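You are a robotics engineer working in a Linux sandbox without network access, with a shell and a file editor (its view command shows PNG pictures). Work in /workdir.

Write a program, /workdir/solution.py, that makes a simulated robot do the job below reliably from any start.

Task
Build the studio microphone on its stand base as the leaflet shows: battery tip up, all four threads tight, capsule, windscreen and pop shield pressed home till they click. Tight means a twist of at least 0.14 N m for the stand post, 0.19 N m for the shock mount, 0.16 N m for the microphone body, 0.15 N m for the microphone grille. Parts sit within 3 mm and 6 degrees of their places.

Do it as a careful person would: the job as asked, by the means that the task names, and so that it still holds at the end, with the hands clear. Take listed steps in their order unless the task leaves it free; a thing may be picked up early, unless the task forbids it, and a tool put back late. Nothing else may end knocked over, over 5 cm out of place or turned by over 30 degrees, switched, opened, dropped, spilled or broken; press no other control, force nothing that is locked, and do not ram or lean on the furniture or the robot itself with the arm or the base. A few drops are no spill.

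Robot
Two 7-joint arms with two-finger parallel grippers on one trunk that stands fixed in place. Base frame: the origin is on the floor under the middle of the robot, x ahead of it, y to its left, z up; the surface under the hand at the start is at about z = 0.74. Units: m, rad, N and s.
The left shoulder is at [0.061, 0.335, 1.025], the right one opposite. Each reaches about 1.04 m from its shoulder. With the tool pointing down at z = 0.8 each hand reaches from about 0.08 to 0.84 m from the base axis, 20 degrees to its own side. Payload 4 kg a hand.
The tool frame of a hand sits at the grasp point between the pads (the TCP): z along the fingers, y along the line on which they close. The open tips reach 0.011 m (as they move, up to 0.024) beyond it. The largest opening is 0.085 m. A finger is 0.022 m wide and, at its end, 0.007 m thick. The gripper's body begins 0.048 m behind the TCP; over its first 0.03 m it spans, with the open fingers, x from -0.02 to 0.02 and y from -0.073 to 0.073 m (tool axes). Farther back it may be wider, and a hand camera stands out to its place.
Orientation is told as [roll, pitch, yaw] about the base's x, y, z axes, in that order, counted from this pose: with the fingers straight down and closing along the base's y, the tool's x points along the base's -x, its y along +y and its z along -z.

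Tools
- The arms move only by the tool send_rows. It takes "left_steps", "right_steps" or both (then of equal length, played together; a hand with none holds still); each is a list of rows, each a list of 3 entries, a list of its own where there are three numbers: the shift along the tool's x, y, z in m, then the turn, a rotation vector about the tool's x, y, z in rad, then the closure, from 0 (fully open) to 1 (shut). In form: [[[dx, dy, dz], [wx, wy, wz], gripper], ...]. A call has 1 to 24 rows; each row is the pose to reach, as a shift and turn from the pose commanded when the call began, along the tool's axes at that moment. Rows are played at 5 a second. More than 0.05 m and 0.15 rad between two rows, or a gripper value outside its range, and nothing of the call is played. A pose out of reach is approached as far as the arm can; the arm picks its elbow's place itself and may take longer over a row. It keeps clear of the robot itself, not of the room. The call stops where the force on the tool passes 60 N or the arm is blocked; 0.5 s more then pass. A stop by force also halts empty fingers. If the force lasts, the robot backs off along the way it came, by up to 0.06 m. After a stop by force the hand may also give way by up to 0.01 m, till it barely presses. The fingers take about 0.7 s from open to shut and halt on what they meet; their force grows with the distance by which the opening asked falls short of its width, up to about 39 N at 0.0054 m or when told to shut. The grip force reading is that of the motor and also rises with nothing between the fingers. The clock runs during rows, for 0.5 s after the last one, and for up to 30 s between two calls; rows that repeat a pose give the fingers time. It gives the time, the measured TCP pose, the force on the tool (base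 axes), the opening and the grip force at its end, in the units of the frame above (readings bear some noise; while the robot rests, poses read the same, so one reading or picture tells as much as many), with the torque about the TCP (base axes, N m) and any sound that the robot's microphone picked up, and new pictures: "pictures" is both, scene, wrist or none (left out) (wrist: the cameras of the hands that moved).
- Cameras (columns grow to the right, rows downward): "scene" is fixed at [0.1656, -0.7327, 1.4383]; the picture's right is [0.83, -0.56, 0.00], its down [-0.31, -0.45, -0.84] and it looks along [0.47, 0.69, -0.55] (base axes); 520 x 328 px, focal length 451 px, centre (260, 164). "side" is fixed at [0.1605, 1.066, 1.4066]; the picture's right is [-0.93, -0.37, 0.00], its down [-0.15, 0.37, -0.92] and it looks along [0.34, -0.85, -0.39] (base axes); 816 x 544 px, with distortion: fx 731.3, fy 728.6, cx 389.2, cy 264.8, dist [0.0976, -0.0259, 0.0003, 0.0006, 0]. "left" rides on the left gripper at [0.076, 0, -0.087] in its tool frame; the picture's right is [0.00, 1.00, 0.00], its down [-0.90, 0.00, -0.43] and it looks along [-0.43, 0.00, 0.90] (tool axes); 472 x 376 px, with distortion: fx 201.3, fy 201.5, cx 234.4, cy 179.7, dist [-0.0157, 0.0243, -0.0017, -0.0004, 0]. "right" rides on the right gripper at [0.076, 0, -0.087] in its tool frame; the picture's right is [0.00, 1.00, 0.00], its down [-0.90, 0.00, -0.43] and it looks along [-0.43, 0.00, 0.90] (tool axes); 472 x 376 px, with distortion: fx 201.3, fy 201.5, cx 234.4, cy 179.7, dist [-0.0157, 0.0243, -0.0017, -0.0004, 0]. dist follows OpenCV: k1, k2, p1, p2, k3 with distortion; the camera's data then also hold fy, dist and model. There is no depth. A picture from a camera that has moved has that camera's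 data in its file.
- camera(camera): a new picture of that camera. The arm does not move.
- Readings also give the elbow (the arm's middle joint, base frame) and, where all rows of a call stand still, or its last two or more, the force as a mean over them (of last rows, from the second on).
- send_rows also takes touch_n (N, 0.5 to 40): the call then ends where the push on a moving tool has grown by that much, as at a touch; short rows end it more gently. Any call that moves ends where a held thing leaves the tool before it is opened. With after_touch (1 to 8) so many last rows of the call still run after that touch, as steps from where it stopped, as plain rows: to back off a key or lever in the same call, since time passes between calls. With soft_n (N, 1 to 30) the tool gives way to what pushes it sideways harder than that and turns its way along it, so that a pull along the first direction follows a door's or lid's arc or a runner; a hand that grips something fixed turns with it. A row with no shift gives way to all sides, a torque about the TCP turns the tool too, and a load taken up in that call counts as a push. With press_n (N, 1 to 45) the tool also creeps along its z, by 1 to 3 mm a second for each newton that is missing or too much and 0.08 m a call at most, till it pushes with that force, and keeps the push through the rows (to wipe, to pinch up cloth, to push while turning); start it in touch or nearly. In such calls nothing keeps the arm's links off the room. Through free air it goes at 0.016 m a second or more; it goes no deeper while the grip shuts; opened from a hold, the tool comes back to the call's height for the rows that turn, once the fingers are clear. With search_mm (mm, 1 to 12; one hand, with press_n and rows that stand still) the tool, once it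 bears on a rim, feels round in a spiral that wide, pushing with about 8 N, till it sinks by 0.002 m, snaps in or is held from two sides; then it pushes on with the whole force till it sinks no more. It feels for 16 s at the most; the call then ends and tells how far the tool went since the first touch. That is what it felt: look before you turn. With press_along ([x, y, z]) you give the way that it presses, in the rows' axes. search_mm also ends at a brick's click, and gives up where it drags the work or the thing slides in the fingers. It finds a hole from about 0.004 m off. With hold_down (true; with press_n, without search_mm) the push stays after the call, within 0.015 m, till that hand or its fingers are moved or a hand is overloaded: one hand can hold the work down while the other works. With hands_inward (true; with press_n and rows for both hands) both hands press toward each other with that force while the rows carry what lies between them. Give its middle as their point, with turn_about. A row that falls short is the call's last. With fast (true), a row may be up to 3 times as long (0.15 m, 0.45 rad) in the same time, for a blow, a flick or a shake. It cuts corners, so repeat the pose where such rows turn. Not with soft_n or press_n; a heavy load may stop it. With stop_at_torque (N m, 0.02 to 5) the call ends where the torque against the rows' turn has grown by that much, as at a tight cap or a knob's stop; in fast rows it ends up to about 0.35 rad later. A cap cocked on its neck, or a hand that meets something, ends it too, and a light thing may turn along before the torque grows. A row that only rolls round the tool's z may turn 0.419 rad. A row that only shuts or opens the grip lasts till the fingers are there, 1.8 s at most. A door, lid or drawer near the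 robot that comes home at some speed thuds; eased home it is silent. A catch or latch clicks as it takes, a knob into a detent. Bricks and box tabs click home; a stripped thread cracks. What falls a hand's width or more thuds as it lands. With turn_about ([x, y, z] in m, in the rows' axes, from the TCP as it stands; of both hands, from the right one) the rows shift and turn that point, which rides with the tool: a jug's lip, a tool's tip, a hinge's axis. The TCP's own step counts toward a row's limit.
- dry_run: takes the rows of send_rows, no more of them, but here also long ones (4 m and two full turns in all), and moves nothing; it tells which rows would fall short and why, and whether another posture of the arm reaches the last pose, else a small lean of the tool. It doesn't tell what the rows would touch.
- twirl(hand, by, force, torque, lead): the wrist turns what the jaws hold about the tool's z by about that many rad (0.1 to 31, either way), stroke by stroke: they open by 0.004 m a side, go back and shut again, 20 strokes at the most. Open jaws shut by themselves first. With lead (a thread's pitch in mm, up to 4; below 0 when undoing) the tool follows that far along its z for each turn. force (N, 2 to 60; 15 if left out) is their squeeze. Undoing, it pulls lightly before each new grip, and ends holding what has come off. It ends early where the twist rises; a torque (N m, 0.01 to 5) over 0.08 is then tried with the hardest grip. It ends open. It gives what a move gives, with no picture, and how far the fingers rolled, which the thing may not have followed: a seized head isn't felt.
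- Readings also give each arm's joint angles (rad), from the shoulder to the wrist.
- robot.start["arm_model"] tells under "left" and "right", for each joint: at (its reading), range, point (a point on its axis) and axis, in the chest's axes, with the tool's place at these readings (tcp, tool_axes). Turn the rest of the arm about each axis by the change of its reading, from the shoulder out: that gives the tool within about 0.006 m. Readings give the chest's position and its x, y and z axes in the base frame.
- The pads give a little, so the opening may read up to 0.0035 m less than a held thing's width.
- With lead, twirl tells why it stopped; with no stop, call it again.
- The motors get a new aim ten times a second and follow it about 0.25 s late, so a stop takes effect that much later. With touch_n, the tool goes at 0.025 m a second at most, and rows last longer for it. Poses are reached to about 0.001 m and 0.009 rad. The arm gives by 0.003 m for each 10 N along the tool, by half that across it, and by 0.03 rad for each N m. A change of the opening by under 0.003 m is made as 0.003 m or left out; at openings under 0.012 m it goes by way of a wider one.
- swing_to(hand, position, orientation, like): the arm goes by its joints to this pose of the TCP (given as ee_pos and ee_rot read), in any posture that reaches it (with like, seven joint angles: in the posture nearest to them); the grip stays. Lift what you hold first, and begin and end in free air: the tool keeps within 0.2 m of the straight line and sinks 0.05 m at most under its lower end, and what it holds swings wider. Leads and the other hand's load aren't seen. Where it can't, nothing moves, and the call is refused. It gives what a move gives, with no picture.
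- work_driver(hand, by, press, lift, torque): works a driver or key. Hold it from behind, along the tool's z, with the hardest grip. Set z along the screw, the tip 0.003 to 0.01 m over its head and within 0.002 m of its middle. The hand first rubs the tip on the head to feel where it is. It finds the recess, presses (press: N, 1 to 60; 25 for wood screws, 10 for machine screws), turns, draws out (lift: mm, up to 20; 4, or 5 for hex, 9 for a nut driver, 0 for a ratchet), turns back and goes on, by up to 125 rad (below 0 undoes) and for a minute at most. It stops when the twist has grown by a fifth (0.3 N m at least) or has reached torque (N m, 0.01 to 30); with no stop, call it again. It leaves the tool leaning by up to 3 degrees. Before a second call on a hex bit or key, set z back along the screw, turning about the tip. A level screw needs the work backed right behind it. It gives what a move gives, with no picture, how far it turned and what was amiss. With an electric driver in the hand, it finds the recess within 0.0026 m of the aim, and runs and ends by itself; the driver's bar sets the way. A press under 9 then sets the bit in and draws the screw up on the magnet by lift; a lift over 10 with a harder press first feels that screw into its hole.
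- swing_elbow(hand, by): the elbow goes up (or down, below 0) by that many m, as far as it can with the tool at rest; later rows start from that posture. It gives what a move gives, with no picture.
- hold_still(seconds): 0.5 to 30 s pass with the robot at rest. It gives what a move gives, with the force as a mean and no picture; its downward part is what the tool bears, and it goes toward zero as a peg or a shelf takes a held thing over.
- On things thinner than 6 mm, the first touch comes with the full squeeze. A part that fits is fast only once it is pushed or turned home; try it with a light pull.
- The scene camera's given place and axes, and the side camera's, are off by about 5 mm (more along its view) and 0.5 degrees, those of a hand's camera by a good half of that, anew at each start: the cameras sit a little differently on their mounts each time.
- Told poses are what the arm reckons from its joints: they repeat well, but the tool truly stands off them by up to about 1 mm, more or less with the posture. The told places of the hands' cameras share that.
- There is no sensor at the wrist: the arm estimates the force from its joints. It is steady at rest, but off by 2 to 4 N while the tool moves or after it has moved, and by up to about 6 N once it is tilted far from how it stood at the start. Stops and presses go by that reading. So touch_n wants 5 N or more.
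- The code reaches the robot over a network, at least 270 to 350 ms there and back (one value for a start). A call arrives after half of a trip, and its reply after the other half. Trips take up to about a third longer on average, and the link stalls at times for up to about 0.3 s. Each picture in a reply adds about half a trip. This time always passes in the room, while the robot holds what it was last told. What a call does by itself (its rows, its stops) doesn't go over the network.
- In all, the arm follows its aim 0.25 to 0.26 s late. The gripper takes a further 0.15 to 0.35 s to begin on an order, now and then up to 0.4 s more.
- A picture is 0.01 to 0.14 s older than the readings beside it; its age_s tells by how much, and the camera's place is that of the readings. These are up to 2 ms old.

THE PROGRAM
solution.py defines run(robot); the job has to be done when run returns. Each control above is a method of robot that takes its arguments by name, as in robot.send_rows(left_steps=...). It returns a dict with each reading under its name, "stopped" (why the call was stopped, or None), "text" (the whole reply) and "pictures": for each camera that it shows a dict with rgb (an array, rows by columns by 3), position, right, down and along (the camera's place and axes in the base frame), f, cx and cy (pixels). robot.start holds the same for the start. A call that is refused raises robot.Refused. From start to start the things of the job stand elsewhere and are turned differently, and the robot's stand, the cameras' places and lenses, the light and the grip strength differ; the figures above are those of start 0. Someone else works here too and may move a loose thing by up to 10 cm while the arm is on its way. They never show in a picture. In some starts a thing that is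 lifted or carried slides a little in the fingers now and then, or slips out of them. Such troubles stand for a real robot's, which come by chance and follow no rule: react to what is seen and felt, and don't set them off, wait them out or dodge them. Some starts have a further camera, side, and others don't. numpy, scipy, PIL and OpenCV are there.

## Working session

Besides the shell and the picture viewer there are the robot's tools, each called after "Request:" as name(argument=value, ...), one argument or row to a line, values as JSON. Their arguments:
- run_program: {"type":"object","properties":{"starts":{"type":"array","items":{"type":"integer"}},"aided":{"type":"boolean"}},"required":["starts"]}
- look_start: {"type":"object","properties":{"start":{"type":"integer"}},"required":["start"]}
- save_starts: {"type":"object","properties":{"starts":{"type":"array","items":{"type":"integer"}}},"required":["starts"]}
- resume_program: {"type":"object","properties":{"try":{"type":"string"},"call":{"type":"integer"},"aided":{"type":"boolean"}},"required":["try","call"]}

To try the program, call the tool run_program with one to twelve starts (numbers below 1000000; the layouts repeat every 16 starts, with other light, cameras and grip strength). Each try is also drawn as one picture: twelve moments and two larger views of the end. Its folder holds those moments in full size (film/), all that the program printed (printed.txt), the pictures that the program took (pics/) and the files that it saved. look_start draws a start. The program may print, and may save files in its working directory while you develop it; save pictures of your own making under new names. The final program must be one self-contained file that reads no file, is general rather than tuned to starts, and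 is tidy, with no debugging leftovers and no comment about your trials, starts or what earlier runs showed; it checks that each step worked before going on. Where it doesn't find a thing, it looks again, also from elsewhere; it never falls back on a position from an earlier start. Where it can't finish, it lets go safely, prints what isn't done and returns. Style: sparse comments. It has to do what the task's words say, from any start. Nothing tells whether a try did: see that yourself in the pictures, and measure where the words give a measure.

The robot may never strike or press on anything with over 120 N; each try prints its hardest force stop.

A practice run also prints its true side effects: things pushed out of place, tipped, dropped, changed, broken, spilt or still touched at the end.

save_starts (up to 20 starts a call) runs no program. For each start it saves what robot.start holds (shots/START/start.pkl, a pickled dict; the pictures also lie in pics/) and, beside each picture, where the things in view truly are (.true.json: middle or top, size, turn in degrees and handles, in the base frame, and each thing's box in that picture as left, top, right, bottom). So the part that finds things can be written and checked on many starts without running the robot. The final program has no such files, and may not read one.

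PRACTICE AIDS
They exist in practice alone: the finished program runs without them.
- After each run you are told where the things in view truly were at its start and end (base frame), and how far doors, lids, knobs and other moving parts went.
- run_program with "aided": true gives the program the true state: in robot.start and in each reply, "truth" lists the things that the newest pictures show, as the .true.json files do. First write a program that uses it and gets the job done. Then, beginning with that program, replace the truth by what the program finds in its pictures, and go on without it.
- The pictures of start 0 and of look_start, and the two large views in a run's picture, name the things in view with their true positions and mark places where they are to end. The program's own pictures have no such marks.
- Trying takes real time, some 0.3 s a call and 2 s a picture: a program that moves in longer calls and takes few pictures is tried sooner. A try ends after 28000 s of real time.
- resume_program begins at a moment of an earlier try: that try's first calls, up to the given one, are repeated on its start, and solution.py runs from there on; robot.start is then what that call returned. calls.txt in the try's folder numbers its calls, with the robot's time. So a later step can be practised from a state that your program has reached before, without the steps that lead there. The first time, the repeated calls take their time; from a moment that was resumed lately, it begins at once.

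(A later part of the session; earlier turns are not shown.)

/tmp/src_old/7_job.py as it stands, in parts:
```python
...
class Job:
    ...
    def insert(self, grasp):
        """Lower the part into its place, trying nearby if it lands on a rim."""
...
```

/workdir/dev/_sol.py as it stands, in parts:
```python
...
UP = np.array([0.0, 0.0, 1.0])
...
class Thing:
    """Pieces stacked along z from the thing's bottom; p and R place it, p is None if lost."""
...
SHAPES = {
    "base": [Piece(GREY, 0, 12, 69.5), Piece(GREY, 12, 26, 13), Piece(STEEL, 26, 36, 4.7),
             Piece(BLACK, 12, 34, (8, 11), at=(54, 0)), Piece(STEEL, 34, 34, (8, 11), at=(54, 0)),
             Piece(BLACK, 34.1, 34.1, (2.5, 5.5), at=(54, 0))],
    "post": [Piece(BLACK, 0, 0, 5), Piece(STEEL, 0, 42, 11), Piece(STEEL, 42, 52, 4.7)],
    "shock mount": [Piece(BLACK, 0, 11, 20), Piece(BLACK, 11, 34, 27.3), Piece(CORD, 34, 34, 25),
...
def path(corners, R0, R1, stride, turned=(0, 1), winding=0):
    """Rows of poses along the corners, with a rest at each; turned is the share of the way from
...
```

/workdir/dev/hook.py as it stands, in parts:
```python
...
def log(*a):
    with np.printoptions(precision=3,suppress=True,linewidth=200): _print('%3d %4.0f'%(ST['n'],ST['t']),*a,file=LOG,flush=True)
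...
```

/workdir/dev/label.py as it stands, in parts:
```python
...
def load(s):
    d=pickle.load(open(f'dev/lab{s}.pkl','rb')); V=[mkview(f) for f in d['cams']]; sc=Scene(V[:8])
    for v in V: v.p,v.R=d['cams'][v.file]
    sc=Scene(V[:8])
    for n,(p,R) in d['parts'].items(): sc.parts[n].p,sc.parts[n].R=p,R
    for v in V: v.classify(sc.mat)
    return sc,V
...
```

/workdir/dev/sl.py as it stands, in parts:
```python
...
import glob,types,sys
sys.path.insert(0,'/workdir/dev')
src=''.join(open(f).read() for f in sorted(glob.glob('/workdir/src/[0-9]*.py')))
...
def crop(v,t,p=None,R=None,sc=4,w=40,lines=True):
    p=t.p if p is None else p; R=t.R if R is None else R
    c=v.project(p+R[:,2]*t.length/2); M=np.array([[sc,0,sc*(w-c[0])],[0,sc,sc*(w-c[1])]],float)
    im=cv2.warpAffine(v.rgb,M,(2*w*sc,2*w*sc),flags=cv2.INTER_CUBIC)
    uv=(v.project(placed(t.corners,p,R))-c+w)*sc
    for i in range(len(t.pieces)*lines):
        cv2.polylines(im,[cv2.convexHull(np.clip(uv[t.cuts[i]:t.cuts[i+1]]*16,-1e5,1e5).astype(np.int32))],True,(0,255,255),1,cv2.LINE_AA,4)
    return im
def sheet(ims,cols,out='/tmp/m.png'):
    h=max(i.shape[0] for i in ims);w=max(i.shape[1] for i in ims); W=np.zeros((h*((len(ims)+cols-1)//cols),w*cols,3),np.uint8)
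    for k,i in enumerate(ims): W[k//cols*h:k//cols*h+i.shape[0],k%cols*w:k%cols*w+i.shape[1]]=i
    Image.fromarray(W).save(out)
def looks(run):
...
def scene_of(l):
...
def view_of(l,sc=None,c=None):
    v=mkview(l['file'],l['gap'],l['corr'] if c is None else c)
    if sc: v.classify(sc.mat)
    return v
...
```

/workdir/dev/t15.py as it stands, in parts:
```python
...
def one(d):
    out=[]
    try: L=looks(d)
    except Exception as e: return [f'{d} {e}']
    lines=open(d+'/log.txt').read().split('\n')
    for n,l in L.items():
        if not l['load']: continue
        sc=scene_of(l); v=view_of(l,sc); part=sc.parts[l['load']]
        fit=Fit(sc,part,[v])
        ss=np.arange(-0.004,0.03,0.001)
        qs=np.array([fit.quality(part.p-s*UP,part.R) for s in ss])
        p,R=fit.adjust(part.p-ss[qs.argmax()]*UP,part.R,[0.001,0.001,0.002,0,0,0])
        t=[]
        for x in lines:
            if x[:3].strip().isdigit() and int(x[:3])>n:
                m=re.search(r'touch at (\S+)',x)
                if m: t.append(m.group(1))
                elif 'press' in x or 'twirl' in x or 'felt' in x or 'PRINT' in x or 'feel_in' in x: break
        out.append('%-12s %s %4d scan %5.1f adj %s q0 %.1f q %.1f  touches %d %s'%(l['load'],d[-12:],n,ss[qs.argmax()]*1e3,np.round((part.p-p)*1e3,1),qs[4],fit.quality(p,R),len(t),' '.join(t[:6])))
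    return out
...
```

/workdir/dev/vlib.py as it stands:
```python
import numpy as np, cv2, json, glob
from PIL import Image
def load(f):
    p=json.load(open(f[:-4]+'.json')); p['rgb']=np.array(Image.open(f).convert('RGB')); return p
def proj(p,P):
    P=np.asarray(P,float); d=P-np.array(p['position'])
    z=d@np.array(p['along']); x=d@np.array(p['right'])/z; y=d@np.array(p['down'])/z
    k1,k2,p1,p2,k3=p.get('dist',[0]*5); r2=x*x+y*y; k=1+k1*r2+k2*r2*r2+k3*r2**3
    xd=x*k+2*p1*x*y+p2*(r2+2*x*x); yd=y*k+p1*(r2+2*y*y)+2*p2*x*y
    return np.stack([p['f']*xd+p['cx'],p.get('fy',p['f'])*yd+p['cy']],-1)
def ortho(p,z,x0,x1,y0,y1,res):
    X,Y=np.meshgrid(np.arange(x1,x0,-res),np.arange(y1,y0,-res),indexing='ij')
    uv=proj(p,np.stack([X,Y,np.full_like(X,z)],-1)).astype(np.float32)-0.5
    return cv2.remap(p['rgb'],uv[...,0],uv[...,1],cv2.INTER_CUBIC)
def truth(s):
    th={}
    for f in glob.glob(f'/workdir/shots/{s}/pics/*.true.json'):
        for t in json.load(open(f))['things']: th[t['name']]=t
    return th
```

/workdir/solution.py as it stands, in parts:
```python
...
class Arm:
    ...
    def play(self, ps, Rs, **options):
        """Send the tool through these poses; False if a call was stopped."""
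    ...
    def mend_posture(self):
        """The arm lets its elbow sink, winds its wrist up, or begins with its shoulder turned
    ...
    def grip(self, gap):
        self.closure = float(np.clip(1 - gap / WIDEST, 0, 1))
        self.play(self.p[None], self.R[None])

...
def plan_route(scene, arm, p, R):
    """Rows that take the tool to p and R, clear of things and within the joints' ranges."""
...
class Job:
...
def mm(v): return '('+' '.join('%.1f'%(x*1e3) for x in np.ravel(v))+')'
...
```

```bash
cd /workdir; export OMP_NUM_THREADS=1 OPENBLAS_NUM_THREADS=1; grep -c TRACE runs/056_*/log.txt | grep -v ':0'; grep -h blocked runs/056_*/log.txt; for d in runs/056_*; do echo $d $(grep -h "twirl" $d/log.txt | awk '{print $6}' | tr '\n' ' ') felt $(grep -h felt $d/log.txt | awk '{print $4}' | tr -d '()' | tr '\n' ' ') snaps $(grep -c "heard: snap" $d/log.txt) thud $(grep -c thud $d/log.txt) touches $(grep -c "touch at" $d/log.txt); done; for d in runs/056_*; do awk -v d=$d '/ pick /{p=$0} /heard/{h=$0} /PRINT.*slipped/{print substr(d,10), p, "|", $1,$2; s=1} s&&/review/{print "      ", $0; s=0}' $d/log.txt; done | cut -c1-150
cat > /tmp/a.py <<'E'
import sys,re; sys.path.insert(0,'/workdir/dev')
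from sl import *
ims=[]
for d in sorted(glob.glob('/workdir/runs/05[346]_start*')):
    L=looks(d); n=[int(l.split()[0]) for l in open(d+'/log.txt') if '== step capsule' in l][-1]
    k=[k for k in L if k>n][1]; l=L[k]; sc=scene_of(l); v=view_of(l)
    t=Thing('battery',SHAPES['battery']); t.p=sc.base.p+UP*.127+UP*.02
    im=crop(v,t,sc=3,w=24,lines=False); cv2.putText(im,d[-3:],(2,12),0,.45,(255,255,0)); ims.append(im)
sheet(ims,9)
E
python3 /tmp/a.py
```

```text
runs/056_start184 18.4 18.5 18.7 18.4 felt -0.0 -1.9 -0.6 -0.0 -0.2 -0.5 0.3 snaps 3 thud 0 touches 39
runs/056_start185 18.9 18.6 18.8 18.7 felt -0.4 -2.5 -1.3 -0.7 -1.0 -1.1 -0.4 snaps 3 thud 0 touches 30
runs/056_start186 19.1 19.3 18.7 18.7 felt -0.3 -2.1 -0.9 -0.2 -0.7 -0.6 -0.0 snaps 3 thud 0 touches 53
runs/056_start187 18.5 19.0 18.6 18.7 felt 0.3 -1.4 -0.3 -0.1 -0.3 -0.1 1.4 snaps 3 thud 0 touches 32
runs/056_start188 18.9 18.1 18.8 18.5 felt -0.8 -2.8 -1.5 -1.2 -1.1 -1.3 -0.9 snaps 3 thud 0 touches 32
runs/056_start189 18.9 18.9 18.7 18.8 felt -0.1 -2.0 -1.0 -0.6 -0.5 -0.4 0.2 snaps 3 thud 0 touches 29
runs/056_start190 19.2 18.6 19.0 18.2 felt -0.0 -1.8 -0.5 -0.2 -0.4 -0.4 -0.0 snaps 3 thud 0 touches 34
runs/056_start191 20.0 18.7 18.7 18.7 felt -0.2 -2.1 -0.8 -0.1 -0.6 -0.7 -0.0 snaps 3 thud 0 touches 28
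runs/056_start192 19.9 18.6 18.9 18.6 felt 0.5 -1.4 -0.1 -0.2 -0.1 0.1 0.3 snaps 3 thud 0 touches 37
runs/056_start193 18.8 18.7 19.1 18.5 felt -0.0 -1.8 -0.7 -0.5 -0.8 -0.3 -0.2 snaps 3 thud 0 touches 36
runs/056_start194 19.5 19.0 18.4 18.7 felt -0.0 -2.1 -0.6 -0.4 -0.5 -0.5 0.5 snaps 3 thud 0 touches 48
runs/056_start206 19.1 18.6 18.9 18.8 felt 0.3 -1.7 -0.2 0.1 -0.2 -0.1 0.3 snaps 3 thud 0 touches 27
start186 320  914 pick body l L a90 lean 0 m12 w44 | 329 932
       352  984 review 1 body at (628.0 58.7 774.0) tilt 90 q 2.8 
start187 200  582 pick shock mount r S a15 lean 15 m12 w54 | 208 596
       233  658 review 1 shock mount at (575.5 106.1 769.1) tilt 0 q 3.0 
start188 188  534 pick shock mount r F a0 lean 0 m12 w54 | 199 555
       222  609 review 1 shock mount at (607.1 48.7 769.0) tilt 0 q 2.9 
start188 430 1256 pick capsule r S a68 lean 22 m12 w26 | 438 1270
       463 1326 review 1 capsule at (614.1 -147.0 765.2) tilt 90 q 2.5 
start189 629 1863 pick windscreen r F a0 lean 0 m12 w57 | 644 1901
       672 1970 review 1 windscreen at (554.2 -91.0 779.5) tilt 0 q 3.6 
start190 107  267 pick post r S a68 lean 22 m12 w22 | 115 280
       140  340 review 1 post at (604.8 -75.8 763.0) tilt 90 q 2.3 
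start206  89  237 pick post r L a90 lean 15 m12 w52 | 98 254
       121  305 review 1 post at (758.4 -61.0 763.0) tilt 90 q 1.4 
start206 295  903 pick body r L a105 lean 15 m12 w44 | 304 920
       328  979 review 1 body at (545.1 89.6 774.0) tilt 90 q 2.8 
start206 331  990 pick body r S a68 lean 37 m12 w44 | 336 1000
       360 1058 review 1 body at (548.3 98.1 775.5) tilt 83 q 2.8 
```

View /tmp/m.png

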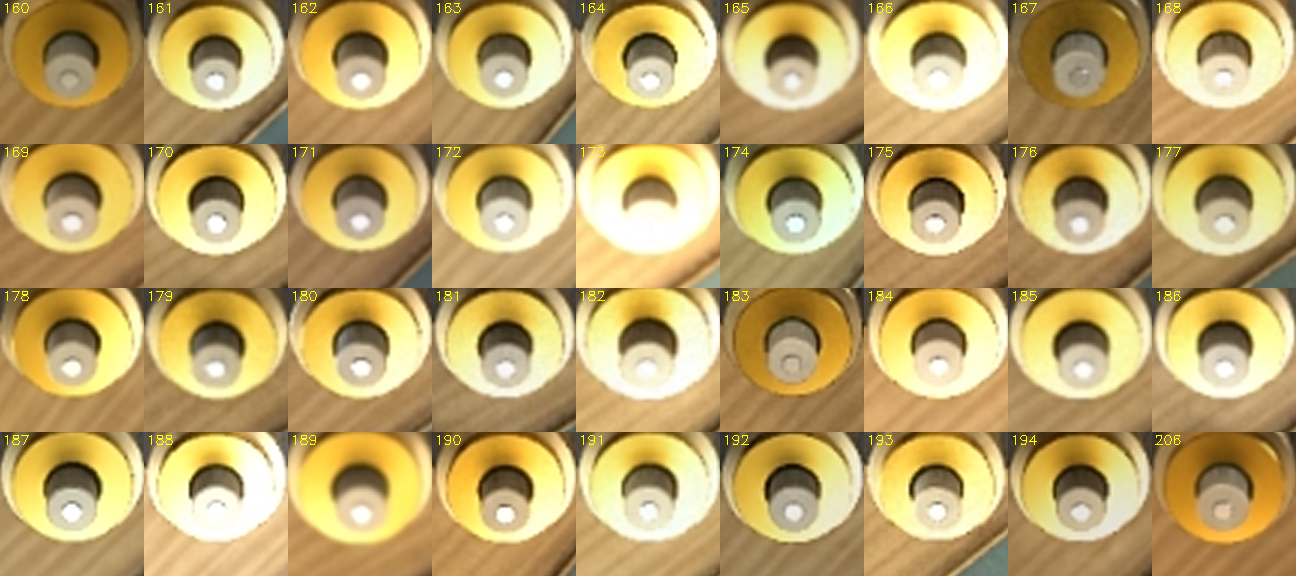

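```bash
cd /workdir; rm -rf /tmp/src_056; cp -r src /tmp/src_056; cat dev/mk.sh dev/extra_knock.py; echo ----; grep -l "pop shield slipped" runs/*/log.txt runs/*/printed.txt | cut -d/ -f2 | sort -u | tr '\n' ' '; echo
```

```text
#!/bin/bash
# mk.sh [clean | state.pkl]
cd /workdir; cat src/[0-9]*.py > solution.py
if [ "$1" != clean ]; then echo -e "\nRESUME='$1'" >> solution.py; cat dev/hook.py >> solution.py; [ -f dev/extra.py ] && cat dev/extra.py >> solution.py; fi
python3 -m py_compile solution.py && wc -l solution.py

_present=Job.present; CNT=[0]
def _knock(s,g,over):
    p,R=_present(s,g,over); arm=g.arm
    if g.part.name=='grille' and not CNT[0]:
        CNT[0]=1; arm.move(arm.p-UP*(CLEAR+.005)); arm.move(np.r_[p[:2],arm.p[2]]); arm.move(arm.p+UP*(CLEAR+.005)); log('KNOCK',arm.heard)
    return p,R
Job.present=_knock
----
023_start2 
```

```bash
cd /workdir; cat > dev/extra_drop.py <<'E'

# forced drops (practice only)
RNG=np.random.default_rng(); DROPS={'shield':0,'other':0}
_drive0=Job.drive
def _dropping(s,arm,p,R):
    if arm.load:
        name=arm.load.part.name; kind='shield' if name=='pop shield' else 'other'
        if name!='base' and DROPS[kind]<(1 if kind=='shield' else 2) and (kind=='shield' or RNG.random()<0.08):
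            DROPS[kind]+=1; arm.mend_posture(); ps,Rs=plan_route(s.scene,arm,p,R); k=1+int(RNG.random()*(len(ps)-1))
            arm.play(ps[:k],Rs[:k]); g=arm.load; log('FORCED DROP',name,k,len(ps),mm(g.part.middle))
            c=arm.closure; arm.load=None; arm.grip(g.width+.004+.004*g.soft); arm.play(arm.p[None],arm.R[None]); arm.load=g; arm.closure=c; arm.play(arm.p[None],arm.R[None])
    return _drive0(s,arm,p,R)
Job.drive=_dropping
E
cp dev/extra_drop.py dev/extra.py; dev/mk.sh; rm dev/extra.py; tail -15 solution.py | head -3
```

```text
1863 solution.py
        log(traceback.format_exc()); _print(traceback.format_exc()[-600:])
    log('end real %.0f cpu %.0f'%(time.time()-t0,time.process_time()))
```

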